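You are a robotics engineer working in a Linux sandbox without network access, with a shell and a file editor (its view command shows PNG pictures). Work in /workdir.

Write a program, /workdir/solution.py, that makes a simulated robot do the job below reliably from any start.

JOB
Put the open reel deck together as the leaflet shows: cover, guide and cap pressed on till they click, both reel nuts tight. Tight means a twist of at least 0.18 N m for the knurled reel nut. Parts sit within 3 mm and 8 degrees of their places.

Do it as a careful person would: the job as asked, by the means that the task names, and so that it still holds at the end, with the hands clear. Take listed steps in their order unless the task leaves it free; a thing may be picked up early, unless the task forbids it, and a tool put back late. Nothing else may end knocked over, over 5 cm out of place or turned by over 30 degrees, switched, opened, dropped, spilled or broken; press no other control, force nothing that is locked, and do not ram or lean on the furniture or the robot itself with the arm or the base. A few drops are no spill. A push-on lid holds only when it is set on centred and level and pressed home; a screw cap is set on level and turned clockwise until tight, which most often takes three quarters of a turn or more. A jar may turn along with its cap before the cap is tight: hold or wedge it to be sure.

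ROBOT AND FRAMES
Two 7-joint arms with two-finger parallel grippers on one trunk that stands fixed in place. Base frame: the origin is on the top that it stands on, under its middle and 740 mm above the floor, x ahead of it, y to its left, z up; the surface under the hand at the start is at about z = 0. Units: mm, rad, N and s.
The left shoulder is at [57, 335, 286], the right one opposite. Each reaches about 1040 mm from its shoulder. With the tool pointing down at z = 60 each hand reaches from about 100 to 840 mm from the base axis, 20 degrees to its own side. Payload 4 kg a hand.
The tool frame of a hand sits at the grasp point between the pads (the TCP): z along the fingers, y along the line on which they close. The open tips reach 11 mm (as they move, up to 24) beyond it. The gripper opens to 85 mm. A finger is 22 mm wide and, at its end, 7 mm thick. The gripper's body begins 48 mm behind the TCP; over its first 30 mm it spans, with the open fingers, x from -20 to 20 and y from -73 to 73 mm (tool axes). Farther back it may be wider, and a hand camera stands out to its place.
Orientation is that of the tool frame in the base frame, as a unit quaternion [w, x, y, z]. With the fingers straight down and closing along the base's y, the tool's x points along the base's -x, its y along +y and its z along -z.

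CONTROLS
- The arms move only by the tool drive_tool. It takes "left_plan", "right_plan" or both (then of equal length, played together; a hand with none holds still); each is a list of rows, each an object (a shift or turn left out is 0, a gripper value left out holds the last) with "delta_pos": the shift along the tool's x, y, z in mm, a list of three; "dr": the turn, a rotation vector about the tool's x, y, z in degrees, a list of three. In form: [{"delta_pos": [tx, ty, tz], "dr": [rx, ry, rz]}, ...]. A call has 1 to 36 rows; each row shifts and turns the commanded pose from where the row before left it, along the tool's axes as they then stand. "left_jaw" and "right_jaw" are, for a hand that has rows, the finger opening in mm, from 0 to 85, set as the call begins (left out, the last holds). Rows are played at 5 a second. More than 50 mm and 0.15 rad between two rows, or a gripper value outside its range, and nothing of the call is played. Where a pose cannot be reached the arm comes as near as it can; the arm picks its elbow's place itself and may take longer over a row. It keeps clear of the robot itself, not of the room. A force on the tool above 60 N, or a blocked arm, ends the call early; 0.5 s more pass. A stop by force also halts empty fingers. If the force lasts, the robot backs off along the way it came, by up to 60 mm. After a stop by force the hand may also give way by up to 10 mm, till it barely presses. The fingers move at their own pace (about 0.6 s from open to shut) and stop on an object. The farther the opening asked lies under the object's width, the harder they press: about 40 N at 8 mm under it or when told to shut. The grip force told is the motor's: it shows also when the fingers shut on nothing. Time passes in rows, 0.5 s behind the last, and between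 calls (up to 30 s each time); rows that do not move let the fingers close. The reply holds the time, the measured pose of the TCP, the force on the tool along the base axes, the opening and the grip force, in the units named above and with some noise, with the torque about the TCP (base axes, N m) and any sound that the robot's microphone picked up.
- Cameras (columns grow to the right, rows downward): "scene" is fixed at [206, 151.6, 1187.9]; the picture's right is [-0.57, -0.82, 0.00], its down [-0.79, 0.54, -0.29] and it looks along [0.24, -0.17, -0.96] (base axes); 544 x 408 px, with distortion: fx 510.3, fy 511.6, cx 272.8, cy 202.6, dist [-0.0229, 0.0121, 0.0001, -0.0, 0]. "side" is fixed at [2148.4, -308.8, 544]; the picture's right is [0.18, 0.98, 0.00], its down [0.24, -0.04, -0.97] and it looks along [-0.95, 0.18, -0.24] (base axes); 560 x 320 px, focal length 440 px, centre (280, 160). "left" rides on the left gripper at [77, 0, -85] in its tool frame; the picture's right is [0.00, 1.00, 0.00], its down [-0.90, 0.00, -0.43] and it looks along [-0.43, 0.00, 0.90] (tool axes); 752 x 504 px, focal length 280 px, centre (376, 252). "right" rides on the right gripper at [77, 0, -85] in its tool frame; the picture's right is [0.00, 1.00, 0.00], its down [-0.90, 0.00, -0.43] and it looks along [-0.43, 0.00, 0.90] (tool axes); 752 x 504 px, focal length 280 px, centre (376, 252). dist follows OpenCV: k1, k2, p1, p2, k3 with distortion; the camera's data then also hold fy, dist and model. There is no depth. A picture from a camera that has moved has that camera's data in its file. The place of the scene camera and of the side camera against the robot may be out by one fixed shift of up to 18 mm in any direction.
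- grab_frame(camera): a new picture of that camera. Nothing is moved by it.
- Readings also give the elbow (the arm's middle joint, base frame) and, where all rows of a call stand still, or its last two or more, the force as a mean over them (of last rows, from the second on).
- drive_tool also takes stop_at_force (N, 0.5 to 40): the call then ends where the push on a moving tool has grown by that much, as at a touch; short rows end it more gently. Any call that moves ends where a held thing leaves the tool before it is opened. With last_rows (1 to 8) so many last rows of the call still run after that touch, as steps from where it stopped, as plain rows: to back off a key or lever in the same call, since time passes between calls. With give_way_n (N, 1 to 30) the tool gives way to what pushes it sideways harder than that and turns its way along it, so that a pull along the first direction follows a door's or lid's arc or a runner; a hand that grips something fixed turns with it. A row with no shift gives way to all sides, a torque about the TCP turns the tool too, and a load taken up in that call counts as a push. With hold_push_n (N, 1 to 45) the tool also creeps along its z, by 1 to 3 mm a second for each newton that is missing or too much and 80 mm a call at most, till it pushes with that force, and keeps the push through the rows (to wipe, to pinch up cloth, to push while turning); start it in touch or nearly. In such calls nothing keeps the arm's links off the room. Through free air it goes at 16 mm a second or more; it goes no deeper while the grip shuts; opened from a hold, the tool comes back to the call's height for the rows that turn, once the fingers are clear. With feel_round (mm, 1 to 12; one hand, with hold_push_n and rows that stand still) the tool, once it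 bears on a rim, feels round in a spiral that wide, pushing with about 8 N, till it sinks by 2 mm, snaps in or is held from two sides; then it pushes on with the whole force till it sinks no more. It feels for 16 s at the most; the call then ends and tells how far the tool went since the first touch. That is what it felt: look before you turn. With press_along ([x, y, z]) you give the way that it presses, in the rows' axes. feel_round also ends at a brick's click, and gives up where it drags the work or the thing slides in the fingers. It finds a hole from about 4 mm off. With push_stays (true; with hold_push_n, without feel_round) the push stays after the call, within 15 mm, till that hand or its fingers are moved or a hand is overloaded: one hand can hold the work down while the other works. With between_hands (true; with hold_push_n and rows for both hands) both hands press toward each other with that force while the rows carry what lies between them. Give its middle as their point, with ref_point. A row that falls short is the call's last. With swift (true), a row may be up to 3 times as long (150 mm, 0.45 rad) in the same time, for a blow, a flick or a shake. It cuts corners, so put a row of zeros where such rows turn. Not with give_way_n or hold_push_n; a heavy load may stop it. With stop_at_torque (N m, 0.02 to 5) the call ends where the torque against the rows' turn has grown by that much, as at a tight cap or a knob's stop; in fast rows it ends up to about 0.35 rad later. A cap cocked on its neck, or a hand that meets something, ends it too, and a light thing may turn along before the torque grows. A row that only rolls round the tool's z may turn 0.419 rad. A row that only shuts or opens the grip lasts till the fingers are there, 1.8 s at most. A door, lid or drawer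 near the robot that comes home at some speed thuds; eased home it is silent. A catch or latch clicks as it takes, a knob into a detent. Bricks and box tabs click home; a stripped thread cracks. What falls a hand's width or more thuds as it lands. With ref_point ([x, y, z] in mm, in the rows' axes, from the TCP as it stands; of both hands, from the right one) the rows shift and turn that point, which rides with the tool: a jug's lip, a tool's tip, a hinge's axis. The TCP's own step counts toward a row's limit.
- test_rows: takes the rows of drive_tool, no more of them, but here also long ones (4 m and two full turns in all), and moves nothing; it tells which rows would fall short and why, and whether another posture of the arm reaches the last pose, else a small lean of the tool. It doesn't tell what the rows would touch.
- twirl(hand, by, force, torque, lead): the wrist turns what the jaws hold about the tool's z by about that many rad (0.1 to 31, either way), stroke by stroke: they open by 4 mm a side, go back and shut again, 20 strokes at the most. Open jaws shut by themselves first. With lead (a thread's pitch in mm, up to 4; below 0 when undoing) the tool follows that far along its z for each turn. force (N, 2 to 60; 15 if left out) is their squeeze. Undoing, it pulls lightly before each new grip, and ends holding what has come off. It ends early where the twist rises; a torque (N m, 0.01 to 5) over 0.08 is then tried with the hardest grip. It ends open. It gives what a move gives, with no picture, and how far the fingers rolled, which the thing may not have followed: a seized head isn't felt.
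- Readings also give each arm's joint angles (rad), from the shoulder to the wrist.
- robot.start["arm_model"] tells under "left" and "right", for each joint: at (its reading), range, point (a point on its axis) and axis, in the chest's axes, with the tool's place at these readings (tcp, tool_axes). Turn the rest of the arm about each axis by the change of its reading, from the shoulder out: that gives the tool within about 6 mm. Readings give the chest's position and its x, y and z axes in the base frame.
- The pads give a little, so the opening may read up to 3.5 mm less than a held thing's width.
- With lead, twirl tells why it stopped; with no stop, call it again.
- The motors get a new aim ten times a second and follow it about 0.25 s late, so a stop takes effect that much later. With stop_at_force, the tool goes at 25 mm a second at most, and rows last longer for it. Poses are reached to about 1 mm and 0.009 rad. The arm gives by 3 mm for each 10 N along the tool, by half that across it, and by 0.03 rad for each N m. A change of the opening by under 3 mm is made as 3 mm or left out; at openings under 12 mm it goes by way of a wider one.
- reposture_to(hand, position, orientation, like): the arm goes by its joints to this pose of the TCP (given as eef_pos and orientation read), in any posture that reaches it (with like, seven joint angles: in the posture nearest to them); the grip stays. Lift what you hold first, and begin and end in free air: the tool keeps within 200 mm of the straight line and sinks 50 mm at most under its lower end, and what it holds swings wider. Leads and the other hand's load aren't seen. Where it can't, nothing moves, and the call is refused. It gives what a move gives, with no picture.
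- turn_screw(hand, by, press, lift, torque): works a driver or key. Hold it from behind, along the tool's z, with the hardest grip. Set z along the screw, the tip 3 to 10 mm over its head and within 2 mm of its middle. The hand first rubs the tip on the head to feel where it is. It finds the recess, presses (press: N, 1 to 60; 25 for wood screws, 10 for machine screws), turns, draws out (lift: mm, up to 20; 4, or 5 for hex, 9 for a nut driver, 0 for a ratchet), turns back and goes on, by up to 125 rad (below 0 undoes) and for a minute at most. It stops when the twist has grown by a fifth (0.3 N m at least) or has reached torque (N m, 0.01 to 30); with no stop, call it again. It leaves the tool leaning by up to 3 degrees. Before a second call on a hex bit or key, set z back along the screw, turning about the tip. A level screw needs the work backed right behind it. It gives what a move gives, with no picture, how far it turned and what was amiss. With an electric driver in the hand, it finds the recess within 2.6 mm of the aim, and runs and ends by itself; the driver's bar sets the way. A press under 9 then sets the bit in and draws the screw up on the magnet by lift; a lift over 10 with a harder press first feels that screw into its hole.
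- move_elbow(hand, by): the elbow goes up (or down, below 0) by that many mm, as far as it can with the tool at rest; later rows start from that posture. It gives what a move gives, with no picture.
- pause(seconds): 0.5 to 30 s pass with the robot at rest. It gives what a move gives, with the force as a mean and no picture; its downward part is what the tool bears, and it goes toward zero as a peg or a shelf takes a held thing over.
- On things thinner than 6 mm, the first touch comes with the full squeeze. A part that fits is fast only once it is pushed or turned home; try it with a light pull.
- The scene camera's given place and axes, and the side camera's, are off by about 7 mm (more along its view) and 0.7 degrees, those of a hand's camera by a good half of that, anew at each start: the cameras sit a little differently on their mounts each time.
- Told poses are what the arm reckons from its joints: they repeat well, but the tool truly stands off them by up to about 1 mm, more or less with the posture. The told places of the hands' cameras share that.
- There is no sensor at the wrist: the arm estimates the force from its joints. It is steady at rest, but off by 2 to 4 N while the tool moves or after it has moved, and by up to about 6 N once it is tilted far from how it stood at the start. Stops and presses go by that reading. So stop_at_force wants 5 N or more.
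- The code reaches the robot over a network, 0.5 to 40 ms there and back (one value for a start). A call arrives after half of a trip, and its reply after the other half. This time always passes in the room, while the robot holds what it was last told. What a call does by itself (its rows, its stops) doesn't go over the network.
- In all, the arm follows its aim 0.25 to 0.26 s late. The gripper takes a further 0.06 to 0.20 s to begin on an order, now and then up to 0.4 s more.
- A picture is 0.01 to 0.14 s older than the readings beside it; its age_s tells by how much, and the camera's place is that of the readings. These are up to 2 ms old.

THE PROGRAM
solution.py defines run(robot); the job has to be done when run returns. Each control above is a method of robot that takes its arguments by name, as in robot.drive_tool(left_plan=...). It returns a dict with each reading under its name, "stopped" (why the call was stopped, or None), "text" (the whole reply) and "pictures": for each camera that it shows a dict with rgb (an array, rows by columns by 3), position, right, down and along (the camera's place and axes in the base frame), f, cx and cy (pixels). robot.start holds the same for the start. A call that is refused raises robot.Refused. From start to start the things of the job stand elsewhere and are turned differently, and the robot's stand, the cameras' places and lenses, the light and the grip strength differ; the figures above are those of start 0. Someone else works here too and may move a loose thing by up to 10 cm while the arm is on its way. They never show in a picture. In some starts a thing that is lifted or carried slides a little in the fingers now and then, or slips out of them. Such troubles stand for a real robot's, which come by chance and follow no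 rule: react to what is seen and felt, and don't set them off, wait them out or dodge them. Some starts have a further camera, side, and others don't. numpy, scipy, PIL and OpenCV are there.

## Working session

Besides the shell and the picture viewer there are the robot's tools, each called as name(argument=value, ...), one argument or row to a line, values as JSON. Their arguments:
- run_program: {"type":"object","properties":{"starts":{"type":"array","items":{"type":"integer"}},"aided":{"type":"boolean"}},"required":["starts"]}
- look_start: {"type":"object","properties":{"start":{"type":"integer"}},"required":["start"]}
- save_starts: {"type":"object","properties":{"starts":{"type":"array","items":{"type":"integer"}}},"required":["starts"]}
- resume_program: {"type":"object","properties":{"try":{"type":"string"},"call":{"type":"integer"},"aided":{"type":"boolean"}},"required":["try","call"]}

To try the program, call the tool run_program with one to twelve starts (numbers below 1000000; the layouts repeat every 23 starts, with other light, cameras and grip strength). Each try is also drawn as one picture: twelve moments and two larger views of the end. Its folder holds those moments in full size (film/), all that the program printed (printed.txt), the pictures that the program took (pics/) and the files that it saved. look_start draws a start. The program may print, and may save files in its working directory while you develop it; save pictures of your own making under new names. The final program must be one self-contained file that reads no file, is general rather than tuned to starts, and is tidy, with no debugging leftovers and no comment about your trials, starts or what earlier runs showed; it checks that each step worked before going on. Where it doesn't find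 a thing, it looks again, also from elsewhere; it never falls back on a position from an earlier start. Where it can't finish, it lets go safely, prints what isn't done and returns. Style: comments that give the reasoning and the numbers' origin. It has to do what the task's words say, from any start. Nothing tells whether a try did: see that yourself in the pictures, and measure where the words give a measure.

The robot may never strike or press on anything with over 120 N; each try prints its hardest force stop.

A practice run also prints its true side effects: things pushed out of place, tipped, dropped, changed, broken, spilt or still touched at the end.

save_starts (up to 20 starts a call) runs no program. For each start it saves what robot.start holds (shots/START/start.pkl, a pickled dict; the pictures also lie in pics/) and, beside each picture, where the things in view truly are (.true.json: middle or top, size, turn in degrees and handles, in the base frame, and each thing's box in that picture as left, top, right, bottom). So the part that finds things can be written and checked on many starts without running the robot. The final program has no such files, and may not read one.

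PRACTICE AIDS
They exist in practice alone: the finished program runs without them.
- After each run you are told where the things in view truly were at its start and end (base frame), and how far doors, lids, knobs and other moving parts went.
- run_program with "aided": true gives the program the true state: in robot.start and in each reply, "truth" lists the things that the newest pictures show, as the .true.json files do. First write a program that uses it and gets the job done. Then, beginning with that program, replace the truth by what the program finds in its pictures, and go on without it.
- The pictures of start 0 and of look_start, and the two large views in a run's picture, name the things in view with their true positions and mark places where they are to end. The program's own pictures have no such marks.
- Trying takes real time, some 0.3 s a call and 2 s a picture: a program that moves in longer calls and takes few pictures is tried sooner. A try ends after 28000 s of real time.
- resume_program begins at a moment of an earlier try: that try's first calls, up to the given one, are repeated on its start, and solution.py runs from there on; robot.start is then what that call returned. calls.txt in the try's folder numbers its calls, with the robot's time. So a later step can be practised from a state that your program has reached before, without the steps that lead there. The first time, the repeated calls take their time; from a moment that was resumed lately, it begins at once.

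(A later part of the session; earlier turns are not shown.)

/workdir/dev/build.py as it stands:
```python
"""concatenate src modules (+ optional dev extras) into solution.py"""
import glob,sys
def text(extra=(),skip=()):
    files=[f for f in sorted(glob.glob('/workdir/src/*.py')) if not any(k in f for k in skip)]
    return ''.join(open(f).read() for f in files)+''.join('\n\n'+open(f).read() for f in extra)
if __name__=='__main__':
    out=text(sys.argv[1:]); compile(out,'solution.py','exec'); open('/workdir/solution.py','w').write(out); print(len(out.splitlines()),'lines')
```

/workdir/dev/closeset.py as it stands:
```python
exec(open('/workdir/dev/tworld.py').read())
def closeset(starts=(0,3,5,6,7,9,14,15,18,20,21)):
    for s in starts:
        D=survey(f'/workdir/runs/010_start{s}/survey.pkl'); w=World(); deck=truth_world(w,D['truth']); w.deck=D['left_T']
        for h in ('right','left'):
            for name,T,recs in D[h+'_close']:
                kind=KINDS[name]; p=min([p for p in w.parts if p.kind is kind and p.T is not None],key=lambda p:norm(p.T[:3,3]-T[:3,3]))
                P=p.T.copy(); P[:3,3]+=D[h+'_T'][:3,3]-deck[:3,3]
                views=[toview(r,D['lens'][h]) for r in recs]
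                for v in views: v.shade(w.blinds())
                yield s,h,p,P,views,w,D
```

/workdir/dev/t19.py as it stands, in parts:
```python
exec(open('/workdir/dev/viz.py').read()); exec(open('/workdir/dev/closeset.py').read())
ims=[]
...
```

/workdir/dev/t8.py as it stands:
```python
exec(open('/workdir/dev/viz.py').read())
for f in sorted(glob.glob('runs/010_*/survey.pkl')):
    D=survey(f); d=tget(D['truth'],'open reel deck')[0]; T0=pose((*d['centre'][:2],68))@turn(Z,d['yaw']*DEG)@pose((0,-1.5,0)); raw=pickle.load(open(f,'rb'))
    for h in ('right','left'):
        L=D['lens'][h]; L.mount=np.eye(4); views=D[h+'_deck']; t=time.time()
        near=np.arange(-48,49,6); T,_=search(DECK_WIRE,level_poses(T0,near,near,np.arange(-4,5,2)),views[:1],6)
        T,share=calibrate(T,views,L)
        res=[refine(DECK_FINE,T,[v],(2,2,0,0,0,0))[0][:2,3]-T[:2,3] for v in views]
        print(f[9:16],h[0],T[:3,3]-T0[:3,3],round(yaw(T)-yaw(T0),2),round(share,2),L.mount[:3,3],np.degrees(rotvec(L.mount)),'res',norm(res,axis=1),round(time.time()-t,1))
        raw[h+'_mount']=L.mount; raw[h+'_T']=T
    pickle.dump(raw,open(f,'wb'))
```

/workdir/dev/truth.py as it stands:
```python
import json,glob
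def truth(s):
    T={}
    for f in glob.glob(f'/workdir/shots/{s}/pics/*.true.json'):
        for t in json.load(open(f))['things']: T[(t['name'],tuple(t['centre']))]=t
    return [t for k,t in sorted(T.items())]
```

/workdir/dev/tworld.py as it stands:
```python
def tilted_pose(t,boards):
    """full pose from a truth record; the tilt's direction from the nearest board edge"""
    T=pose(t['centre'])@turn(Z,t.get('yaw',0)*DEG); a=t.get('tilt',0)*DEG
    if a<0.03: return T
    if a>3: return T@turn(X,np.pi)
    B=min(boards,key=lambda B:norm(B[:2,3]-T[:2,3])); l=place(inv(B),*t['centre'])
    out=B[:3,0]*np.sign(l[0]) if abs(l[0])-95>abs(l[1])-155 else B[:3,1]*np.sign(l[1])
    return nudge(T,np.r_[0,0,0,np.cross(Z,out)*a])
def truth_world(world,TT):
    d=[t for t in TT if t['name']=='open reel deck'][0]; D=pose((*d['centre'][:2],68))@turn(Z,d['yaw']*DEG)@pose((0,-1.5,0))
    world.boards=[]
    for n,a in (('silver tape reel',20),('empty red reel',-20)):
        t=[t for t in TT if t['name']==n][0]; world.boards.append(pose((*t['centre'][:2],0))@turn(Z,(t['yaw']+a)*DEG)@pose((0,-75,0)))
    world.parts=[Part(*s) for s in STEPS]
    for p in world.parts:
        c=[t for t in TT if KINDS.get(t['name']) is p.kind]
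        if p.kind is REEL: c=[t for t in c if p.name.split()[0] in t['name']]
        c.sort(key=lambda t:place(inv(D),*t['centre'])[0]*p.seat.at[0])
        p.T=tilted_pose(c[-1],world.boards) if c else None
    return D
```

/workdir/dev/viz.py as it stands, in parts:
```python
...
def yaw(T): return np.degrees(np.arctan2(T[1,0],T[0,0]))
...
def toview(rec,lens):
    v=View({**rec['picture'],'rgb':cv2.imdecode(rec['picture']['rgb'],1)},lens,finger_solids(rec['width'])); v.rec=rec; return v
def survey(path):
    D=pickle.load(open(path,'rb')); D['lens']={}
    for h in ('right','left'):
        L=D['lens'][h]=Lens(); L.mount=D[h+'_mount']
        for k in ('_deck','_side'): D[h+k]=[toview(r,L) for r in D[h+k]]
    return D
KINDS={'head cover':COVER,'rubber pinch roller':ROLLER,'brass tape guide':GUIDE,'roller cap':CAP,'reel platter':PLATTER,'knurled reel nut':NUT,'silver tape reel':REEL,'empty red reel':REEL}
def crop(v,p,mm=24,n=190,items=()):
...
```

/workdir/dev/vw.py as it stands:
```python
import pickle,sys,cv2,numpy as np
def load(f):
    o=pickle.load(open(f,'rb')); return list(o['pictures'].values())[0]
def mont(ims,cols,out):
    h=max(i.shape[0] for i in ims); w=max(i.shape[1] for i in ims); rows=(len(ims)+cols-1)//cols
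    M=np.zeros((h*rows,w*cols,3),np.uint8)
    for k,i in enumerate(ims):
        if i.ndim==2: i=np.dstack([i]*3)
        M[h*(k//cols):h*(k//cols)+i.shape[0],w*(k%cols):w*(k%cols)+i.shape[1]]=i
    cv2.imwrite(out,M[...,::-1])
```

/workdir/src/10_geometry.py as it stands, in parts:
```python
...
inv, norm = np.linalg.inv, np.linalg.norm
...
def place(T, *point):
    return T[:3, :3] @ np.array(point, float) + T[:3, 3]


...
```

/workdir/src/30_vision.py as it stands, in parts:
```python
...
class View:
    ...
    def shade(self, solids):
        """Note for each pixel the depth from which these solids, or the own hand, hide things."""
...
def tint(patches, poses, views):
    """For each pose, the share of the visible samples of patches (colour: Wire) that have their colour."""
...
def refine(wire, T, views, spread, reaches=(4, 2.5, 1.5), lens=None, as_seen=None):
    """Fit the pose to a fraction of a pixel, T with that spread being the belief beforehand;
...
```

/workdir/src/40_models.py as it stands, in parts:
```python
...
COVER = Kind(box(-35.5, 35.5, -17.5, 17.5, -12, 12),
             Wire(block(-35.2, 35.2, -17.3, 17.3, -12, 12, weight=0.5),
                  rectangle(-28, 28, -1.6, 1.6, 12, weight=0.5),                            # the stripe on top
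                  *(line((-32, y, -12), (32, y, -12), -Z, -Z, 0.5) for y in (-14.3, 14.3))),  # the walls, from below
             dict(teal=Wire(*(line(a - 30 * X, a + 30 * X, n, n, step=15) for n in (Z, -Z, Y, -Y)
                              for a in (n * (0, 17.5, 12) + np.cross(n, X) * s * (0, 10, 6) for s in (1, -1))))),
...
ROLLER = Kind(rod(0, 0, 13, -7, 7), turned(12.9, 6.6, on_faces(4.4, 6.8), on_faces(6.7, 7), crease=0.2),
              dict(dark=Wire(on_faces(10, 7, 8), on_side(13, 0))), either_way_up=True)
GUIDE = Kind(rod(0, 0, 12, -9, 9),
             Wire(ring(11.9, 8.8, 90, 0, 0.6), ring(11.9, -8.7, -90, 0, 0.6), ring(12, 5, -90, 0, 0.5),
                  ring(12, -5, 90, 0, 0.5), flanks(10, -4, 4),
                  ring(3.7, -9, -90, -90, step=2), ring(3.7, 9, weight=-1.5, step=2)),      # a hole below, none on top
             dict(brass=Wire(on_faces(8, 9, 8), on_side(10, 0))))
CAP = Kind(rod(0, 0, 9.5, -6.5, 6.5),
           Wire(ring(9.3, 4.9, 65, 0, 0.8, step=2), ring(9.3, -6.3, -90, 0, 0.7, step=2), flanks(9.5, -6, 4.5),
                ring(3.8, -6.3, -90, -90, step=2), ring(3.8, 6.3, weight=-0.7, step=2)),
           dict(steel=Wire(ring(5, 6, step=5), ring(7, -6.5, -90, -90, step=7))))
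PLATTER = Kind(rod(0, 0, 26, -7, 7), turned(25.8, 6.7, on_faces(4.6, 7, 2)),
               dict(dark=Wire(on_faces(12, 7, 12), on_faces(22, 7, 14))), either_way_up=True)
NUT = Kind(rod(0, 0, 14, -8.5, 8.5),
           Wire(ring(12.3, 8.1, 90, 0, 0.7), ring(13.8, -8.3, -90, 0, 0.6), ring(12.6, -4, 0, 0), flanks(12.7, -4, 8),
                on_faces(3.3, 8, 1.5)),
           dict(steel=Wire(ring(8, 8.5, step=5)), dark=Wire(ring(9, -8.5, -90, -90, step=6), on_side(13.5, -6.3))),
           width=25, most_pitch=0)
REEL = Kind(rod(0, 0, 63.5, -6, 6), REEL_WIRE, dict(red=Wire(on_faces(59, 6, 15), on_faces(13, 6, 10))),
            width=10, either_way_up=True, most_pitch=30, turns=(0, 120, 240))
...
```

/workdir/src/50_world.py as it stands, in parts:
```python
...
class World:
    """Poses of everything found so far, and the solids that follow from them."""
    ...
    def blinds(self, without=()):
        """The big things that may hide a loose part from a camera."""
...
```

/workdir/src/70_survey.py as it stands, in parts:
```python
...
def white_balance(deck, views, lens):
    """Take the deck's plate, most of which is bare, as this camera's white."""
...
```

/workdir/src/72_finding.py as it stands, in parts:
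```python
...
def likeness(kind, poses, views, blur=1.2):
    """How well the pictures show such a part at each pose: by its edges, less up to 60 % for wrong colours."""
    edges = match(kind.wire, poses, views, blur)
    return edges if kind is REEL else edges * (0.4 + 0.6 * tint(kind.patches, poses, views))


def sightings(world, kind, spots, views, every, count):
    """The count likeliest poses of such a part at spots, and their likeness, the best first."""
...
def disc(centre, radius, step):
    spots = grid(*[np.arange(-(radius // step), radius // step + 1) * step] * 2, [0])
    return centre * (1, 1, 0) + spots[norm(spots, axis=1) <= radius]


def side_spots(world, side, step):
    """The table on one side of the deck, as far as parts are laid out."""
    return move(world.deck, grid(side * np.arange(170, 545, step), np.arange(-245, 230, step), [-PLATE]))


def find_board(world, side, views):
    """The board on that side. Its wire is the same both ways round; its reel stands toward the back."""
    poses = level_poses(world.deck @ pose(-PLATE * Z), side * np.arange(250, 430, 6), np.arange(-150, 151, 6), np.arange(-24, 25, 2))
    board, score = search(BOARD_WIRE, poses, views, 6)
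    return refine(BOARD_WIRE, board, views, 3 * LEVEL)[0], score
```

```bash
cd /workdir; python3 dev/t8.py 2>&1 | tail -30; cat dev/p1.py | head -70
```

```text
start0/ r [-0.5  -0.05  0.02] 0.3 0.92 [-2.35 -1.17  5.7 ] [-0.42  0.46 -0.06] res [0.09 0.21 0.14 0.21 0.55] 2.2
start0/ l [-0.34 -1.05 -0.02] -0.28 0.93 [0.13 1.16 2.6 ] [-0.05  0.29 -0.19] res [0.1  0.2  0.14 0.02 0.39] 2.2
start14 r [ 0.63 -1.01 -0.01] -0.04 0.92 [ 1.97 -2.23 -2.99] [-0.34 -0.15  0.38] res [0.31 0.08 0.09 0.1  0.21] 2.1
start14 l [ 1.09 -0.6   0.02] 0.2 0.92 [-1.61 -3.4   4.8 ] [-0.67  0.4  -0.26] res [0.05 0.21 0.05 0.23 0.45] 2.1
start15 r [ 1.31 -0.15 -0.02] 0.53 0.91 [ 0.72 -2.24  1.88] [-0.41 -0.12 -0.48] res [0.08 0.36 0.44 0.16 0.84] 2.1
start15 l [ 0.27  0.6  -0.  ] 0.3 0.93 [1.81 4.07 0.26] [-0.25  0.39 -0.08] res [0.14 0.12 0.05 0.07 0.45] 2.2
start18 r [ 0.1   0.11 -0.01] -0.31 0.95 [ -3.09   2.06 -10.38] [-0.24 -0.12  0.48] res [0.16 0.31 0.01 0.14 0.21] 2.1
start18 l [ 1.81 -2.37 -0.01] -1.12 0.85 [-1.25 -6.39 -7.07] [-0.09 -0.37  0.77] res [0.45 0.36 0.07 1.56 0.31] 2.1
start20 r [ 1.43  0.23 -0.05] -0.06 0.95 [-1.41 -2.99 12.02] [ 0.08  0.67 -0.27] res [0.16 0.49 0.11 0.22 0.17] 2.1
start20 l [ 1.12  1.33 -0.06] -0.2 0.96 [ 1.41  5.08 -6.59] [-0.16  0.26 -0.15] res [0.05 0.31 0.21 0.05 0.08] 2.2
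start21 r [ 1.24 -0.21 -0.07] 0.58 0.95 [ 0.84 -0.34 -3.12] [0.49 0.19 0.16] res [0.13 0.24 0.03 0.1  0.16] 2.2
start21 l [-0.08 -0.33 -0.03] 0.41 0.94 [2.38 0.05 0.6 ] [-0.29  0.29  0.08] res [0.09 0.13 0.04 0.01 0.29] 2.2
start3/ r [ 0.42 -0.61 -0.01] -0.45 0.93 [ 2.06 -3.02 -1.38] [-0.05 -0.01 -0.04] res [0.22 0.1  0.16 0.33 0.15] 2.2
start3/ l [-0.3   0.34 -0.02] -0.57 0.89 [ 3.27  0.75 -5.49] [-0.49  0.19  0.07] res [0.25 0.1  0.07 0.12 0.09] 2.1
start5/ r [ 0.88 -1.16  0.05] 0.07 0.95 [-2.02 -2.99  1.23] [-0.12  0.44 -0.1 ] res [0.1  0.06 0.17 0.27 0.46] 2.4
start5/ l [-0.04 -0.51  0.07] -0.06 0.94 [ 4.86 -4.51 -4.05] [-0.78  0.41  0.01] res [0.1  0.02 0.11 0.21 0.23] 2.4
start6/ r [ 1.06 -0.96 -0.01] -0.13 0.94 [-1.54  3.89 -8.34] [-0.24  0.14 -0.19] res [0.36 0.04 0.05 0.04 0.22] 2.4
start6/ l [ 0.75 -0.03 -0.02] -0.01 0.87 [ 0.79 -1.44  3.98] [-0.38  0.75 -0.07] res [0.35 0.09 0.03 0.04 0.08] 2.4
start7/ r [ 1.06 -0.99  0.04] 0.43 0.92 [-1.73  0.4  -8.27] [-0.1   0.18 -0.17] res [0.08 0.66 0.07 0.17 0.31] 2.5
start7/ l [0.82 0.66 0.01] 0.82 0.92 [0.23 3.54 5.19] [-0.32  0.44 -0.12] res [0.27 0.16 0.13 0.26 0.27] 2.5
start9/ r [ 1.3  -1.56  0.01] 0.7 0.93 [-1.45  0.56  8.59] [-0.12  0.46 -0.3 ] res [0.08 0.13 0.1  0.18 0.7 ] 2.6
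start9/ l [-0.37 -0.29 -0.  ] 0.37 0.96 [-2.52  0.39 -5.21] [0.67 0.12 0.27] res [0.03 0.05 0.05 0.04 0.12] 2.5
import pickle, time
np.set_printoptions(precision=1,suppress=True,linewidth=200)
KINDS={'head cover':COVER,'rubber pinch roller':ROLLER,'brass tape guide':GUIDE,'roller cap':CAP,'reel platter':PLATTER,'knurled reel nut':NUT,'silver tape reel':REEL,'empty red reel':REEL}
def tpose(t): return pose(t['centre'])@turn(Z,t.get('yaw',0)*DEG)
def say(arm,what,G=None):
    r=arm.reply; extra=[l for l in r['text'].split('\n') if not l.startswith(('left','right','time','chest','hardest','stops so'))]
    s=''
    if G is not None:
        P=inv(arm.deck)@arm.T@inv(G); s=f'part {P[:3,3]} tilt {np.degrees(P[:2,2])}'
    print(f'  {what}: {s} F {arm.force} T {np.round(r[arm.hand+"_ft_torque"],2).tolist()} w {arm.width} t {r["time"]:.0f} | {r["stopped"]} | {extra}')
def snap(arm,name):
    v=arm.look(); cv2.imwrite(name+'.png',v.rgb[...,::-1])
def cands(kind):
    if kind is REEL:
        return [turn(Z,a*DEG)@pose((58.5,0,-5+tip(10)))@turn(Z,s*90*DEG)@turn(Y,np.pi) for a in (30,150,270) for s in (1,-1)]
    spins=(0,180) if kind is COVER else range(0,360,15)
    return [turn(Z,a*DEG)@pose((0,0,-kind.height/2+2.5+tip(kind.width)))@turn(Y,np.pi) for a in spins]
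def job(world,arm,part,xy,z0,top,yaws,push=30):
    kind=part.kind; print(part.name,arm.hand)
    opening=min(85,kind.width+(9 if kind is REEL else 14)); solids=world.obstacles(arm,[part]); best=None
    balls=np.vstack([hand_balls(opening),hand_balls(kind.width)])
    for G in cands(kind):
        T=part.T@G; q=arm.chain.posture(T)
        if q is None or abs(q[6])>2.6: continue
        c=clearance(balls_at(T,balls[balls[:,2]<tip(kind.width)-8]),solids)
        for y in yaws:
            P=arm.deck@pose((*xy,z0+kind.height/2))@turn(Z,y*DEG); q2=arm.chain.posture(P@G)
            if q2 is None or abs(q2[6])>(1.0 if kind is NUT else 2.6): continue
            c2=clearance(balls_at(P@G,balls[balls[:,2]<tip(kind.width)-8]),solids)
            sc=min(c,10)+min(c2,10)-0.3*abs(q[6]-q2[6])-0.3*abs(q2[6])
            if best is None or sc>best[0]: best=(sc,G,P,c,c2)
    _,G,P,c,c2=best; print('  clear',c,c2)
    T=part.T@G; over=pose(50*Z)@T
    arm.travel(over,opening); arm.glide(pose(10*Z)@T); arm.trim(pose(10*Z)@T)
    arm.glide(T,5,stop_at_force=10); arm.trim(T); arm.grip(0); arm.grip(0); say(arm,'gripped')
    arm.glide(over,8); part.T=None; arm.held=part; arm.in_hand=inv(G); say(arm,'lifted')
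    hover=pose((top-z0+6)*Z)@P@G
    arm.travel(pose(20*Z)@hover); arm.glide(hover); arm.drive([hover]*2); arm.trim(hover,0.25); say(arm,'hover',G); snap(arm,part.name.split()[-1]+arm.hand+'_hover')
    arm.glide(pose(-4*Z)@P@G,2,stop_at_force=8); say(arm,'down',G)
    if kind is not NUT:
        arm.drive([arm.aim]*8,hold_push_n=10,feel_round=4) if (inv(arm.deck)@arm.T@inv(G))[2,3]-kind.height/2>top-3 else None; say(arm,'feel',G)
        for f in push:
            arm.drive([arm.aim]*8,hold_push_n=f); say(arm,f'push {f}',G)
    else:
        for k in range(4):
            arm.held=None
            arm.call('twirl',hand=arm.hand,by=6.3*3,lead=1.0,torque=0.25,force=15); say(arm,'twirl',G)
            if 'no stop' not in arm.reply['text'] and (k>0 or 'rose' in arm.reply['text']): break
    snap(arm,part.name.split()[-1]+arm.hand+'_home')
    arm.held=None; arm.grip(opening); say(arm,'opened',G); arm.glide(pose(60*Z)@arm.aim)
    part.T=P; r=arm.robot.grab_frame(camera=arm.hand)
    for t in r['truth']:
        if t['name']==part.name: print('  truth',place(inv(arm.deck),*t['centre']),t['yaw'],t['tilt'])
def run(robot):
    world=World(); world.arms=[Arm(robot,h,world) for h in ('right','left')]
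    for arm in world.arms: arm.retire()
    find_deck(robot,world); TT={}
    for arm in world.arms:
        survey_deck(arm,world); arm.retire()
    for t in TRUTH:
        if t['name'] in KINDS: p=Part(t['name'],KINDS[t['name']]); p.T=tpose(t); world.parts.append(p)
    R,L=world.arms
    def get(n,side=0): return [p for p in world.parts if n in p.name and (inv(world.deck)@p.T)[0,3]*side>=0][0]
    al=range(0,360,15)
    jobs=[(L,get('cover'),HEADS,0,15,(0,180),(10,20,30,40)),(L,get('pinch'),ROLLER_POST,1.5,22.5,al,(10,)),(R,get('guide'),GUIDE_POST,1.5,14,al,(10,20,30,40)),
      (R,get('cap'),ROLLER_POST,15.5,22.5,al,(10,20,30,40)),(L,get('platter',1),TAKE_UP,2,38,al,(10,)),(R,get('platter',-1),SUPPLY,2,38,al,(10,)),
      (R,get('silver'),SUPPLY,16,38,(0,120,240),(6,)),(L,get('red'),TAKE_UP,16,38,(0,120,240),(6,)),(L,get('nut',1),TAKE_UP,28,38,al,()),(R,get('nut',-1),SUPPLY,28,38,al,())]
    for j in jobs:
        (R if j[0] is L else L).retire()
        try: job(world,*j)
```

```bash
cd /workdir; cat > /tmp/patch.py <<'EOF'
s=open('dev/viz.py').read()
s=s.replace("        for k in ('_deck','_side'): D[h+k]=[toview(r,L) for r in D[h+k]]\n","        for k in ('_deck','_side'): D[h+k]=[toview(r,L) for r in D[h+k]]\n        white_balance(D[h+'_T'],D[h+'_deck'],L)\n")
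open('dev/viz.py','w').write(s)
EOF
python3 /tmp/patch.py
cat > dev/f1.py <<'EOF'
exec(open('/workdir/dev/viz.py').read()); exec(open('/workdir/dev/tworld.py').read())
for s in [int(a) for a in sys.argv[1:]]:
    D=survey(f'/workdir/runs/010_start{s}/survey.pkl'); tw=World(); deck=truth_world(tw,D['truth'])
    w=World(); w.deck=D['left_T']; w.leaflet=D['leaflet']
    for h in ('right','left'):
        side=D[h+'_s']; views=D[h+'_side']
        for v in views: v.shade(w.blinds())
        t=time.time(); B,score=find_board(w,side,views); TB=tw.boards[int(side>0)]
        print(s,h,side,'board',round(score,2),B[:3,3]-TB[:3,3],round(yaw(B)-yaw(TB),1),'rel',place(inv(deck),*TB[:3,3]),round(yaw(inv(deck)@TB)),round(time.time()-t,1))
        w.boards.append(B); t=time.time()
        f=sightings(w,REEL,np.array([place(B,0,75,0)]),views,False,2)
        tr=[p for p in tw.parts if p.kind is REEL][int(side>0)]
        for T,sc in f: print('    reel',round(sc,2),T[:3,3]-tr.T[:3,3],round((yaw(T)-yaw(tr.T)+60)%120-60,1),'red',tint(REEL.patches,T[None],views),round(time.time()-t,1))
EOF
python3 dev/f1.py 0 3 5 6 7 9 14 15 18 20 21
```

```text
0 right -1 board 0.66 [-1.32  0.76 -0.13] 0.9 rel [-306.52  -19.13  -68.  ] 10 2.7
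    reel 0.6 [-1.36  0.69  0.29] 0.0 red [0.] 0.8
0 left 1 board 0.64 [-1.14  0.06  0.11] -0.2 rel [298.1  -14.21 -68.  ] 5 2.7
    reel 0.74 [-0.86 -0.02 -0.15] -0.1 red [1.] 0.8
3 right -1 board 0.68 [ 0.77 -0.78 -0.16] 0.2 rel [-308.96  -24.37  -68.  ] -6 2.5
    reel 0.75 [ 0.74 -0.85  0.3 ] 0.6 red [0.] 0.7
3 left 1 board 0.67 [-0.37 -0.1   0.12] 0.2 rel [298.27 -10.37 -68.  ] -3 2.4
    reel 0.7 [-0.42  0.04 -0.43] 0.1 red [0.99] 0.7
5 right -1 board 0.56 [ 0.64 -1.04  0.05] -0.3 rel [-295.04   33.61  -68.  ] -8 2.5
    reel 0.71 [ 0.86 -0.55 -0.23] 0.0 red [0.] 0.7
5 left 1 board 0.65 [-1.06 -0.43  0.1 ] -0.0 rel [298.54  10.39 -68.  ] -6 2.5
    reel 0.76 [-0.49  0.29  0.51] -0.2 red [1.] 0.7
6 right -1 board 0.7 [ 1.42 -0.74 -0.08] -0.1 rel [-302.3   -65.04  -68.  ] -1 2.5
    reel 0.67 [ 1.39 -0.24 -0.09] 0.0 red [0.] 0.7
6 left 1 board 0.58 [0.58 0.51 0.07] 0.4 rel [297.89   9.82 -68.  ] 7 2.5
    reel 0.66 [ 0.24  0.4  -0.67] 0.4 red [0.99] 0.7
7 right -1 board 0.69 [-0.08 -1.48  0.27] -0.3 rel [-288.17   43.62  -68.  ] -6 2.3
    reel 0.72 [ 0.74 -1.18  0.96] -0.8 red [0.] 0.7
7 left 1 board 0.6 [-0.75  1.24 -0.27] 0.7 rel [309.83   9.6  -68.  ] -6 2.3
    reel 0.71 [-0.62  1.35 -0.36] 0.3 red [0.99] 0.7
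9 right -1 board 0.62 [-0.06 -1.37  0.07] 0.2 rel [-302.61   17.62  -68.  ] -6 2.4
    reel 0.66 [-0.04 -0.83  0.03] 0.1 red [0.] 0.7
9 left 1 board 0.67 [-1.69  0.39 -0.11] -0.2 rel [331.02 -46.8  -68.  ] -4 2.4
    reel 0.71 [-0.9   0.37 -0.05] -0.4 red [0.99] 0.7
14 right -1 board 0.68 [ 0.03 -0.3  -0.74] 0.0 rel [-328.8   -16.22  -68.  ] 0 2.3
    reel 0.74 [-0.21 -0.05  0.  ] 0.2 red [0.] 0.7
14 left 1 board 0.66 [-0.44 -0.24  0.76] 0.3 rel [309.71 -14.1  -68.  ] 0 2.3
    reel 0.77 [ 0.1   0.07 -0.22] 0.4 red [1.] 0.7
15 right -1 board 0.6 [0.11 0.11 0.11] 0.8 rel [-298.61  -25.37  -68.  ] 2 2.3
    reel 0.7 [ 0.19 -0.29 -0.1 ] 0.6 red [0.] 0.7
15 left 1 board 0.62 [-0.77 -0.02 -0.08] 0.1 rel [309.71 -14.1  -68.  ] 0 2.3
    reel 0.72 [-0.36 -0.14 -0.16] -0.5 red [1.] 0.7
18 right -1 board 0.72 [-0.7   0.34 -1.21] -0.1 rel [-325.71    1.53  -68.  ] -3 2.3
    reel 0.73 [-0.62  0.34 -0.31] -0.5 red [0.] 0.7
18 left 1 board 0.54 [ 0.31 -0.87  1.12] -0.9 rel [301.33 -35.54 -68.  ] -5 2.4
    reel 0.55 [ 1.33 -0.94  0.55] -1.6 red [0.99] 0.7
20 right -1 board 0.62 [ 1.26 -1.5  -0.  ] 0.2 rel [-313.31   -2.68  -68.  ] 0 2.5
    reel 0.69 [ 1.29 -1.23  0.52] 0.1 red [0.] 0.8
20 left 1 board 0.65 [ 0.48  0.76 -0.06] 0.6 rel [295.93 -34.13 -68.  ] -4 2.6
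    reel 0.76 [ 1.17  0.65 -0.54] 0.0 red [1.] 0.8
21 right -1 board 0.62 [ 0.31 -0.3  -0.15] 0.2 rel [-347.75   13.18  -68.  ] -1 2.5
    reel 0.67 [ 0.3   0.15 -0.08] 0.0 red [0.] 0.8
21 left 1 board 0.7 [-0.65  0.45  0.07] 0.0 rel [286.44   2.82 -68.  ] -1 2.8
    reel 0.74 [-0.29  0.19  0.17] 0.4 red [0.95] 0.7
```

```bash
cd /workdir; cat > dev/f2.py <<'EOF'
exec(open('/workdir/dev/viz.py').read()); exec(open('/workdir/dev/tworld.py').read())
NAMES={COVER:'cover',ROLLER:'roller',GUIDE:'guide',CAP:'cap',PLATTER:'platter',NUT:'nut'}
def setup(s):
    D=survey(f'/workdir/runs/010_start{s}/survey.pkl'); tw=World(); deck=truth_world(tw,D['truth'])
    w=World(); w.deck=D['left_T']; w.leaflet=D['leaflet']; w.boards=tw.boards; w.parts=[p for p in tw.parts if p.kind is REEL]
    return D,tw,w,deck
if __name__=='__main__':
  for s in [int(a) for a in sys.argv[1:]]:
    D,tw,w,deck=setup(s)
    for h in ('right','left'):
        side=D[h+'_s']; views=D[h+'_side']
        for v in views: v.shade(w.blinds())
        spots=side_spots(w,side,4)
        for kind in NAMES:
            tr=[p for p in tw.parts if p.kind is kind and place(inv(deck),*p.T[:3,3])[0]*side>0]
            if not tr: continue
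            t=time.time(); f=sightings(w,kind,spots,views,False,3)
            out=''
            for T,sc in f:
                near=min([p for p in tw.parts if p.T is not None],key=lambda p:norm(p.T[:3,3]-T[:3,3])); d=norm(near.T[:3,3]-T[:3,3])
                out+=f' | {sc:.2f} '+(f'OK {d:.1f}' if near.kind is kind and d<8 else f'({near.name} {d:.0f})')
            print(s,h[0],NAMES[kind],'tilt',round(np.degrees(np.arccos(tr[0].T[2,2]))),out,'t',round(time.time()-t,1))
EOF
python3 dev/f2.py 0 3 7 > /tmp/a.txt & python3 dev/f2.py 6 14 18 > /tmp/b.txt; wait; cat /tmp/a.txt /tmp/b.txt
```

```text
0 r guide tilt 0  | 0.42 OK 0.7 | 0.14 (silver reel 62) | 0.13 (supply platter 165) t 1.1
0 r cap tilt 0  | 0.46 OK 2.1 | 0.37 (supply nut 5) | 0.28 (supply platter 52) t 0.6
0 r platter tilt 0  | 0.58 OK 1.4 | 0.17 (silver reel 52) | 0.15 (supply platter 147) t 0.5
0 r nut tilt 0  | 0.65 OK 1.9 | 0.24 (tape guide 0) | 0.23 (supply platter 54) t 1.5
0 l cover tilt 0  | 0.57 OK 0.2 | 0.29 (take-up platter 245) | 0.24 (take-up platter 234) t 11.1
0 l roller tilt 0  | 0.73 OK 0.6 | 0.26 (take-up nut 1) | 0.22 (take-up platter 3) t 0.4
0 l platter tilt 18  | 0.72 OK 1.3 | 0.19 (red reel 136) | 0.12 (red reel 61) t 0.5
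0 l nut tilt 0  | 0.67 OK 1.0 | 0.34 (pinch roller 2) | 0.20 (head cover 150) t 0.7
3 r guide tilt 0  | 0.51 OK 1.5 | 0.16 (roller cap 55) | 0.12 (silver reel 244) t 0.9
3 r cap tilt 0  | 0.39 OK 0.4 | 0.36 (supply nut 6) | 0.31 (silver reel 71) t 0.5
3 r platter tilt 0  | 0.64 OK 1.0 | 0.15 (silver reel 51) | 0.13 (silver reel 221) t 0.4
3 r nut tilt 0  | 0.72 OK 1.5 | 0.22 (supply platter 17) | 0.21 (supply platter 1) t 0.7
3 l cover tilt 0  | 0.62 OK 0.5 | 0.23 (head cover 19) | 0.22 (head cover 19) t 6.2
3 l roller tilt 38  | 0.54 OK 1.3 | 0.24 (take-up nut 2) | 0.16 (take-up platter 24) t 0.3
3 l platter tilt 0  | 0.66 OK 1.4 | 0.14 (pinch roller 39) | 0.12 (take-up platter 106) t 0.4
3 l nut tilt 0  | 0.58 OK 0.9 | 0.28 (pinch roller 1) | 0.14 (take-up platter 12) t 0.7
7 r guide tilt 0  | 0.38 OK 0.9 | 0.13 (roller cap 155) | 0.13 (silver reel 48) t 1.0
7 r cap tilt 0  | 0.40 (supply nut 6) | 0.40 OK 1.6 | 0.33 (tape guide 76) t 0.6
7 r platter tilt 0  | 0.70 OK 1.5 | 0.13 (roller cap 124) | 0.10 (tape guide 15) t 0.4
7 r nut tilt 30  | 0.59 OK 1.6 | 0.25 (tape guide 2) | 0.19 (roller cap 3) t 0.8
6 r guide tilt 90  | 0.22 OK 7.5 | 0.11 (silver reel 58) | 0.10 (silver reel 265) t 1.1
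6 r cap tilt 0  | 0.46 OK 2.9 | 0.45 (supply nut 5) | 0.42 (supply platter 98) t 0.6
6 r platter tilt 0  | 0.63 OK 1.6 | 0.14 (tape guide 19) | 0.13 (silver reel 326) t 0.7
6 r nut tilt 0  | 0.55 OK 0.8 | 0.28 (supply nut 138) | 0.20 (supply platter 17) t 1.5
6 l cover tilt 0  | 0.54 OK 0.5 | 0.25 (head cover 21) | 0.22 (take-up nut 212) t 9.9
6 l roller tilt 0  | 0.65 OK 0.3 | 0.22 (take-up nut 2) | 0.20 (red reel 114) t 0.6/workdir/dev/f2.py:22: RuntimeWarning: invalid value encountered in arccos
  print(s,h[0],NAMES[kind],'tilt',round(np.degrees(np.arccos(tr[0].T[2,2]))),out,'t',round(time.time()-t,1))
Traceback (most recent call last):
  File "/workdir/dev/f2.py", line 22, in <module>
    print(s,h[0],NAMES[kind],'tilt',round(np.degrees(np.arccos(tr[0].T[2,2]))),out,'t',round(time.time()-t,1))
                                    ~~~~~^^^^^^^^^^^^^^^^^^^^^^^^^^^^^^^^^^^^^
ValueError: cannot convert float NaN to integer
/workdir/dev/f2.py:22: RuntimeWarning: invalid value encountered in arccos
  print(s,h[0],NAMES[kind],'tilt',round(np.degrees(np.arccos(tr[0].T[2,2]))),out,'t',round(time.time()-t,1))
Traceback (most recent call last):
  File "/workdir/dev/f2.py", line 22, in <module>
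    print(s,h[0],NAMES[kind],'tilt',round(np.degrees(np.arccos(tr[0].T[2,2]))),out,'t',round(time.time()-t,1))
                                    ~~~~~^^^^^^^^^^^^^^^^^^^^^^^^^^^^^^^^^^^^^
ValueError: cannot convert float NaN to integer
```

```bash
cd /workdir; sed -i 's/np.arccos(tr\[0\].T\[2,2\])/np.arccos(np.clip(tr[0].T[2,2],-1,1))/; s/sightings(w,kind,spots,views,False,3)/sightings(w,kind,spots,views,kind is not COVER,3)/' dev/f2.py; cat > dev/f3.py <<'EOF'
exec(open('/workdir/dev/viz.py').read()); exec(open('/workdir/dev/closeset.py').read())
NAMES={COVER:'cover',ROLLER:'roller',GUIDE:'guide',CAP:'cap',PLATTER:'platter',NUT:'nut',REEL:'reel'}
for s,h,p,P,views,w,D in closeset([int(a) for a in sys.argv[1:]]):
    kind=p.kind; t=time.time()
    if kind is REEL: continue
    f=sightings(w,kind,disc(P[:3,3]+(3,-2,0),14,2),views,True,1); t1=time.time()-t
    T,sc=f[0]; T2,share=refine(kind.wire,T,views,(1.5,1.5,1,0.05,0.05,0.05),(2.5,1.5))
    sc2=likeness(kind,T2[None],views)[0]
    ang=lambda T: np.degrees(np.arccos(np.clip(abs(T[:3,2]@P[:3,2]) if kind.either_way_up else T[:3,2]@P[:3,2],-1,1)))
    print(s,h[0],f'{NAMES[kind]:8s} tilt {np.degrees(np.arccos(np.clip(P[2,2],-1,1))):3.0f} n{len(views)} score {sc:.2f} {sc2:.2f} share {share:.2f}',T2[:3,3]-P[:3,3],f'ang {ang(T):.0f} {ang(T2):.0f} t {t1:.1f}')
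EOF
(python3 dev/f2.py 5 9 15 14 18 20 21 6 | grep -E "guide|cap" > /tmp/a.txt) & python3 dev/f3.py 0 3 5 6 7 9 14 15 18 20 21 > /tmp/b.txt; wait; cat /tmp/a.txt; sort -k3,3 -s /tmp/b.txt
```

```text
5 r guide tilt 0  | 0.56 OK 0.7 | 0.33 (roller cap 227) | 0.21 (roller cap 226) t 2.4
5 r cap tilt 0  | 0.51 (supply nut 102) | 0.50 (supply nut 111) | 0.47 OK 2.0 t 8.2
9 r guide tilt 28  | 0.35 OK 1.0 | 0.26 (supply platter 174) | 0.24 (supply nut 156) t 2.3
9 r cap tilt 0  | 0.53 (supply platter 245) | 0.52 (supply platter 248) | 0.52 (supply platter 239) t 7.9
15 r guide tilt 0  | 0.45 OK 1.9 | 0.22 (tape guide 135) | 0.19 (tape guide 134) t 2.1
15 r cap tilt 0  | 0.41 OK 0.6 | 0.39 (silver reel 76) | 0.39 (supply platter 18) t 7.2
14 r guide tilt 0  | 0.43 OK 0.8 | 0.21 (roller cap 172) | 0.19 (roller cap 163) t 2.6
14 r cap tilt 180  | 0.46 OK 0.7 | 0.44 (silver reel 69) | 0.43 (tape guide 174) t 8.5
18 r guide tilt 89  | 0.23 OK 5.6 | 0.16 (supply platter 143) | 0.15 (supply platter 163) t 2.3
18 r cap tilt 0  | 0.50 (supply platter 33) | 0.47 (silver reel 86) | 0.46 (supply platter 20) t 7.7
20 r guide tilt 90  | 0.28 OK 2.8 | 0.25 (silver reel 232) | 0.18 (silver reel 48) t 2.2
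20 r cap tilt 0  | 0.59 (supply platter 34) | 0.47 OK 1.4 | 0.47 (silver reel 65) t 7.1
21 r guide tilt 0  | 0.47 OK 1.3 | 0.23 (silver reel 213) | 0.16 (silver reel 220) t 2.2
21 r cap tilt 0  | 0.50 OK 0.8 | 0.33 (supply nut 5) | 0.31 (supply platter 46) t 7.3
6 r guide tilt 90  | 0.21 OK 5.0 | 0.20 (silver reel 290) | 0.16 (silver reel 314) t 2.1
6 r cap tilt 0  | 0.60 (supply nut 137) | 0.55 (silver reel 65) | 0.52 (tape guide 77) t 6.8
0 r cap      tilt   0 n2 score 0.45 0.45 share 0.62 [ 0.41  0.31 -0.75] ang 4 3 t 0.5
3 r cap      tilt   0 n2 score 0.41 0.41 share 0.53 [-0.09 -0.24 -0.46] ang 3 3 t 0.5
5 r cap      tilt   0 n2 score 0.52 0.52 share 0.66 [ 0.08  0.33 -0.09] ang 3 2 t 0.8
6 r cap      tilt   0 n2 score 0.51 0.50 share 0.72 [-0.55 -0.2  -1.23] ang 1 1 t 0.5
7 r cap      tilt   0 n2 score 0.32 0.32 share 0.41 [ 0.01 -0.45 -1.41] ang 170 170 t 0.7
9 r cap      tilt   0 n2 score 0.50 0.50 share 0.66 [-0.04  0.82 -0.1 ] ang 3 2 t 0.8
14 r cap      tilt 180 n2 score 0.40 0.40 share 0.56 [-2.7   1.29  0.06] ang 2 2 t 0.4
15 r cap      tilt   0 n2 score 0.47 0.47 share 0.61 [-0.5   0.47 -0.9 ] ang 1 1 t 0.5
18 r cap      tilt   0 n2 score 0.51 0.50 share 0.71 [-0.85  0.61 -1.09] ang 4 3 t 0.4
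20 r cap      tilt   0 n2 score 0.50 0.50 share 0.70 [-0.87 -0.78 -0.28] ang 1 1 t 0.5
21 r cap      tilt   0 n2 score 0.49 0.48 share 0.69 [-0.66 -0.26 -0.7 ] ang 2 2 t 0.5
0 l cover    tilt   0 n2 score 0.65 0.66 share 0.85 [ 0.58  1.11 -0.26] ang 1 1 t 1.0
3 l cover    tilt   0 n2 score 0.71 0.72 share 0.87 [ 0.34 -0.27  0.1 ] ang 2 1 t 1.3
5 l cover    tilt  12 n2 score 0.69 0.70 share 0.88 [0.51 0.77 0.33] ang 3 2 t 1.4
6 l cover    tilt   0 n2 score 0.47 0.46 share 0.68 [-1.01  0.73  0.4 ] ang 1 1 t 1.3
7 l cover    tilt   0 n2 score 0.60 0.61 share 0.80 [-1.37  0.71  0.32] ang 1 0 t 1.4
9 l cover    tilt  14 n2 score 0.76 0.77 share 0.88 [-0.95  0.97  0.44] ang 1 1 t 1.2
14 l cover    tilt   0 n2 score 0.48 0.49 share 0.89 [-0.58  0.69 -0.23] ang 1 1 t 0.8
15 l cover    tilt   0 n2 score 0.55 0.54 share 0.79 [-0.31 -0.42 -0.08] ang 1 0 t 1.1
18 l cover    tilt  13 n2 score 0.60 0.60 share 0.69 [0.69 0.5  0.08] ang 1 1 t 1.4
20 l cover    tilt  12 n2 score 0.66 0.67 share 0.86 [-0.59 -0.72  0.17] ang 1 0 t 1.4
21 l cover    tilt   0 n2 score 0.66 0.67 share 0.85 [ 0.48 -0.1   0.63] ang 1 0 t 1.2
0 r guide    tilt   0 n2 score 0.46 0.45 share 0.53 [ 0.8   0.52 -0.5 ] ang 1 0 t 0.5
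3 r guide    tilt   0 n2 score 0.41 0.41 share 0.53 [-0.28 -0.32  0.13] ang 3 2 t 0.5
5 r guide    tilt   0 n2 score 0.48 0.47 share 0.58 [-0.25  1.02  0.72] ang 2 1 t 0.6
6 r guide    tilt  90 n2 score 0.27 0.26 share 0.35 [ 0.8   0.99 -2.98] ang 89 90 t 0.5
7 r guide    tilt   0 n2 score 0.44 0.44 share 0.59 [ 0.2   0.56 -0.  ] ang 5 6 t 0.5
9 r guide    tilt  28 n2 score 0.54 0.53 share 0.69 [-0.83  1.67 -0.61] ang 2 1 t 0.8
14 r guide    tilt   0 n2 score 0.45 0.45 share 0.60 [-1.33  1.32 -0.47] ang 3 3 t 0.5
15 r guide    tilt   0 n2 score 0.49 0.49 share 0.58 [-0.9   0.95  0.17] ang 2 1 t 0.5
18 r guide    tilt  89 n2 score 0.28 0.28 share 0.57 [-0.76  0.53  0.06] ang 8 7 t 0.6
20 r guide    tilt  90 n2 score 0.45 0.44 share 0.64 [-0.73 -0.24 -0.38] ang 170 171 t 0.5
21 r guide    tilt   0 n2 score 0.41 0.41 share 0.51 [-0.89  0.72 -0.39] ang 1 1 t 0.5
0 r nut      tilt   0 n2 score 0.70 0.70 share 0.83 [0.39 0.61 1.09] ang 1 0 t 0.6
0 l nut      tilt   0 n2 score 0.69 0.69 share 0.87 [ 0.2   1.   -0.11] ang 1 1 t 0.5
3 r nut      tilt   0 n2 score 0.71 0.71 share 0.89 [-0.25 -0.63  0.35] ang 1 1 t 0.6
3 l nut      tilt   0 n2 score 0.67 0.66 share 0.79 [ 0.36 -0.09 -0.14] ang 1 1 t 0.5
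5 r nut      tilt  26 n2 score 0.66 0.66 share 0.84 [-0.29  0.81  0.01] ang 2 0 t 0.6
5 l nut      tilt   0 n2 score 0.66 0.68 share 0.86 [-0.36  0.64  0.34] ang 2 1 t 0.8
6 r nut      tilt   0 n2 score 0.65 0.66 share 0.90 [-1.1   0.6  -0.49] ang 2 1 t 0.6
6 l nut      tilt   0 n2 score 0.60 0.60 share 0.68 [-0.85  1.08  0.59] ang 2 2 t 0.5
7 r nut      tilt  30 n2 score 0.63 0.64 share 0.82 [-0.7   0.59  0.39] ang 3 2 t 0.8
7 l nut      tilt   0 n2 score 0.68 0.72 share 0.85 [-0.76  0.95  0.89] ang 2 2 t 0.6
9 r nut      tilt  32 n2 score 0.64 0.64 share 0.79 [-0.41  1.48  0.04] ang 1 1 t 0.5
9 l nut      tilt   0 n2 score 0.65 0.65 share 0.82 [-0.18  1.06  0.27] ang 2 0 t 0.8
14 r nut      tilt  27 n2 score 0.67 0.65 share 0.82 [-0.25  0.71  0.18] ang 0 1 t 0.5
14 l nut      tilt   0 n2 score 0.66 0.66 share 0.83 [-1.58  0.57 -0.5 ] ang 2 1 t 0.6
15 r nut      tilt   0 n2 score 0.66 0.67 share 0.81 [-1.2   0.98 -0.26] ang 2 2 t 0.5
15 l nut      tilt   0 n2 score 0.68 0.69 share 0.81 [-1.32 -1.22  0.27] ang 3 2 t 0.6
18 r nut      tilt   0 n2 score 0.67 0.68 share 0.83 [-0.94  0.21  0.91] ang 2 1 t 0.5
18 l nut      tilt   0 n2 score 0.64 0.64 share 0.86 [ 0.32  0.76 -0.01] ang 3 2 t 0.7
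20 r nut      tilt   0 n2 score 0.68 0.68 share 0.87 [-0.19 -0.14 -0.35] ang 2 2 t 0.8
20 l nut      tilt   0 n2 score 0.68 0.68 share 0.85 [-0.69 -0.83 -0.55] ang 1 1 t 0.5
21 r nut      tilt   0 n2 score 0.66 0.66 share 0.91 [-0.79  0.07 -0.06] ang 1 0 t 0.6
21 l nut      tilt   0 n2 score 0.71 0.71 share 0.84 [-0.03  0.48 -0.08] ang 3 2 t 0.6
0 r platter  tilt   0 n2 score 0.54 0.55 share 0.87 [0.77 1.31 1.29] ang 1 1 t 0.5
0 l platter  tilt  18 n2 score 0.74 0.74 share 0.85 [-0.43  0.53 -0.66] ang 1 1 t 0.5
3 r platter  tilt   0 n2 score 0.75 0.75 share 0.87 [-0.08  0.06  0.32] ang 2 0 t 0.5
3 l platter  tilt   0 n2 score 0.66 0.65 share 0.78 [ 0.04 -0.06 -0.05] ang 1 1 t 0.5
5 r platter  tilt   0 n2 score 0.66 0.66 share 0.88 [-0.2   1.51 -0.16] ang 3 2 t 0.4
5 l platter  tilt   0 n2 score 0.75 0.76 share 0.89 [0.54 0.91 0.39] ang 2 1 t 0.7
6 r platter  tilt   0 n2 score 0.74 0.75 share 0.87 [-0.7  -0.13 -0.58] ang 2 0 t 0.7
6 l platter  tilt   0 n2 score 0.64 0.67 share 0.79 [0.01 0.85 1.18] ang 1 1 t 0.5
7 r platter  tilt   0 n2 score 0.66 0.66 share 0.91 [-0.36  0.02  0.52] ang 0 1 t 0.7
7 l platter  tilt  13 n2 score 0.70 0.73 share 0.86 [-1.04  0.89  0.13] ang 4 1 t 0.5
9 r platter  tilt   0 n2 score 0.75 0.75 share 0.85 [-1.03  0.22 -0.41] ang 0 0 t 0.4
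9 l platter  tilt   0 n2 score 0.72 0.73 share 0.88 [-0.79  0.36  0.01] ang 2 1 t 0.8
14 r platter  tilt  13 n2 score 0.74 0.75 share 0.89 [-1.1   1.62  0.05] ang 2 1 t 0.4
14 l platter  tilt   0 n2 score 0.67 0.67 share 0.91 [-0.4   0.23  0.24] ang 1 1 t 0.4
15 r platter  tilt   0 n2 score 0.62 0.62 share 0.78 [-1.16  0.81  0.43] ang 1 2 t 0.4
15 l platter  tilt  19 n2 score 0.68 0.68 share 0.84 [-0.88  0.02  0.04] ang 1 0 t 0.5
18 r platter  tilt   0 n2 score 0.68 0.68 share 0.91 [-1.29  0.13  0.16] ang 1 1 t 0.5
18 l platter  tilt   0 n2 score 0.74 0.74 share 0.87 [ 1.09  1.04 -0.34] ang 0 0 t 0.5
20 r platter  tilt   0 n2 score 0.73 0.74 share 0.90 [-1.01 -0.77 -0.21] ang 2 1 t 0.6
20 l platter  tilt  17 n2 score 0.74 0.74 share 0.90 [-0.41 -1.28  0.23] ang 3 1 t 0.4
21 r platter  tilt  20 n2 score 0.73 0.73 share 0.89 [-0.68  0.53 -0.26] ang 0 0 t 0.7
21 l platter  tilt   0 n2 score 0.77 0.77 share 0.91 [-0.39 -0.04  0.1 ] ang 1 0 t 0.5
0 l roller   tilt   0 n2 score 0.78 0.79 share 0.96 [ 0.5   0.49 -0.47] ang 1 1 t 0.5
3 l roller   tilt  38 n2 score 0.72 0.72 share 0.93 [0.44 0.22 0.21] ang 1 1 t 0.4
5 l roller   tilt   0 n2 score 0.81 0.81 share 0.97 [0.34 1.12 0.24] ang 1 1 t 0.6
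6 l roller   tilt   0 n2 score 0.75 0.73 share 0.89 [-1.21  1.08  0.02] ang 2 1 t 0.5
7 l roller   tilt   0 n2 score 0.73 0.75 share 0.89 [-0.73  0.96  0.64] ang 4 3 t 0.4
9 l roller   tilt   0 n2 score 0.76 0.76 share 0.97 [-0.17  0.69  0.15] ang 3 1 t 0.6
14 l roller   tilt   0 n2 score 0.68 0.68 share 0.85 [-1.31  0.43 -0.27] ang 0 0 t 0.4
15 l roller   tilt  36 n2 score 0.69 0.72 share 0.91 [-0.64 -0.3   0.56] ang 21 22 t 0.4
18 l roller   tilt   0 n2 score 0.76 0.76 share 0.92 [ 0.93  0.54 -0.44] ang 2 1 t 0.6
20 l roller   tilt   0 n2 score 0.74 0.76 share 0.93 [-0.27 -1.26  0.16] ang 5 2 t 0.6
21 l roller   tilt   0 n2 score 0.77 0.77 share 0.97 [-0.87  0.67  0.47] ang 3 1 t 0.5
```

```bash
cd /workdir; cat dev/vw.py; cat > dev/f4.py <<'EOF'
exec(open('/workdir/dev/viz.py').read()); exec(open('/workdir/dev/closeset.py').read())
name=sys.argv[1]; ims=[]
for s,h,p,P,views,w,D in closeset():
    if name not in p.name: continue
    kind=p.kind
    f=sightings(w,kind,disc(P[:3,3]+(3,-2,0),14,2),views,True,1); T,sc=f[0]
    for v in views:
        a=crop(v,P[:3,3],20,170); b=crop(v,P[:3,3],20,170,[(kind.wire,T,(0,255,0))]); cv2.putText(a,f'{s} {sc:.2f}',(2,12),0,0.45,(255,255,0)); ims+=[a,b]
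rows=[np.hstack(ims[i:i+8]+[ims[0]*0]*(8-len(ims[i:i+8]))) for i in range(0,len(ims),8)]
cv2.imwrite(f'/tmp/{name}.png',np.vstack(rows)[...,::-1])
EOF
python3 dev/f4.py cap & python3 dev/f4.py guide; wait
```

```text
import pickle,sys,cv2,numpy as np
def load(f):
    o=pickle.load(open(f,'rb')); return list(o['pictures'].values())[0]
def mont(ims,cols,out):
    h=max(i.shape[0] for i in ims); w=max(i.shape[1] for i in ims); rows=(len(ims)+cols-1)//cols
    M=np.zeros((h*rows,w*cols,3),np.uint8)
    for k,i in enumerate(ims):
        if i.ndim==2: i=np.dstack([i]*3)
        M[h*(k//cols):h*(k//cols)+i.shape[0],w*(k%cols):w*(k%cols)+i.shape[1]]=i
    cv2.imwrite(out,M[...,::-1])
```

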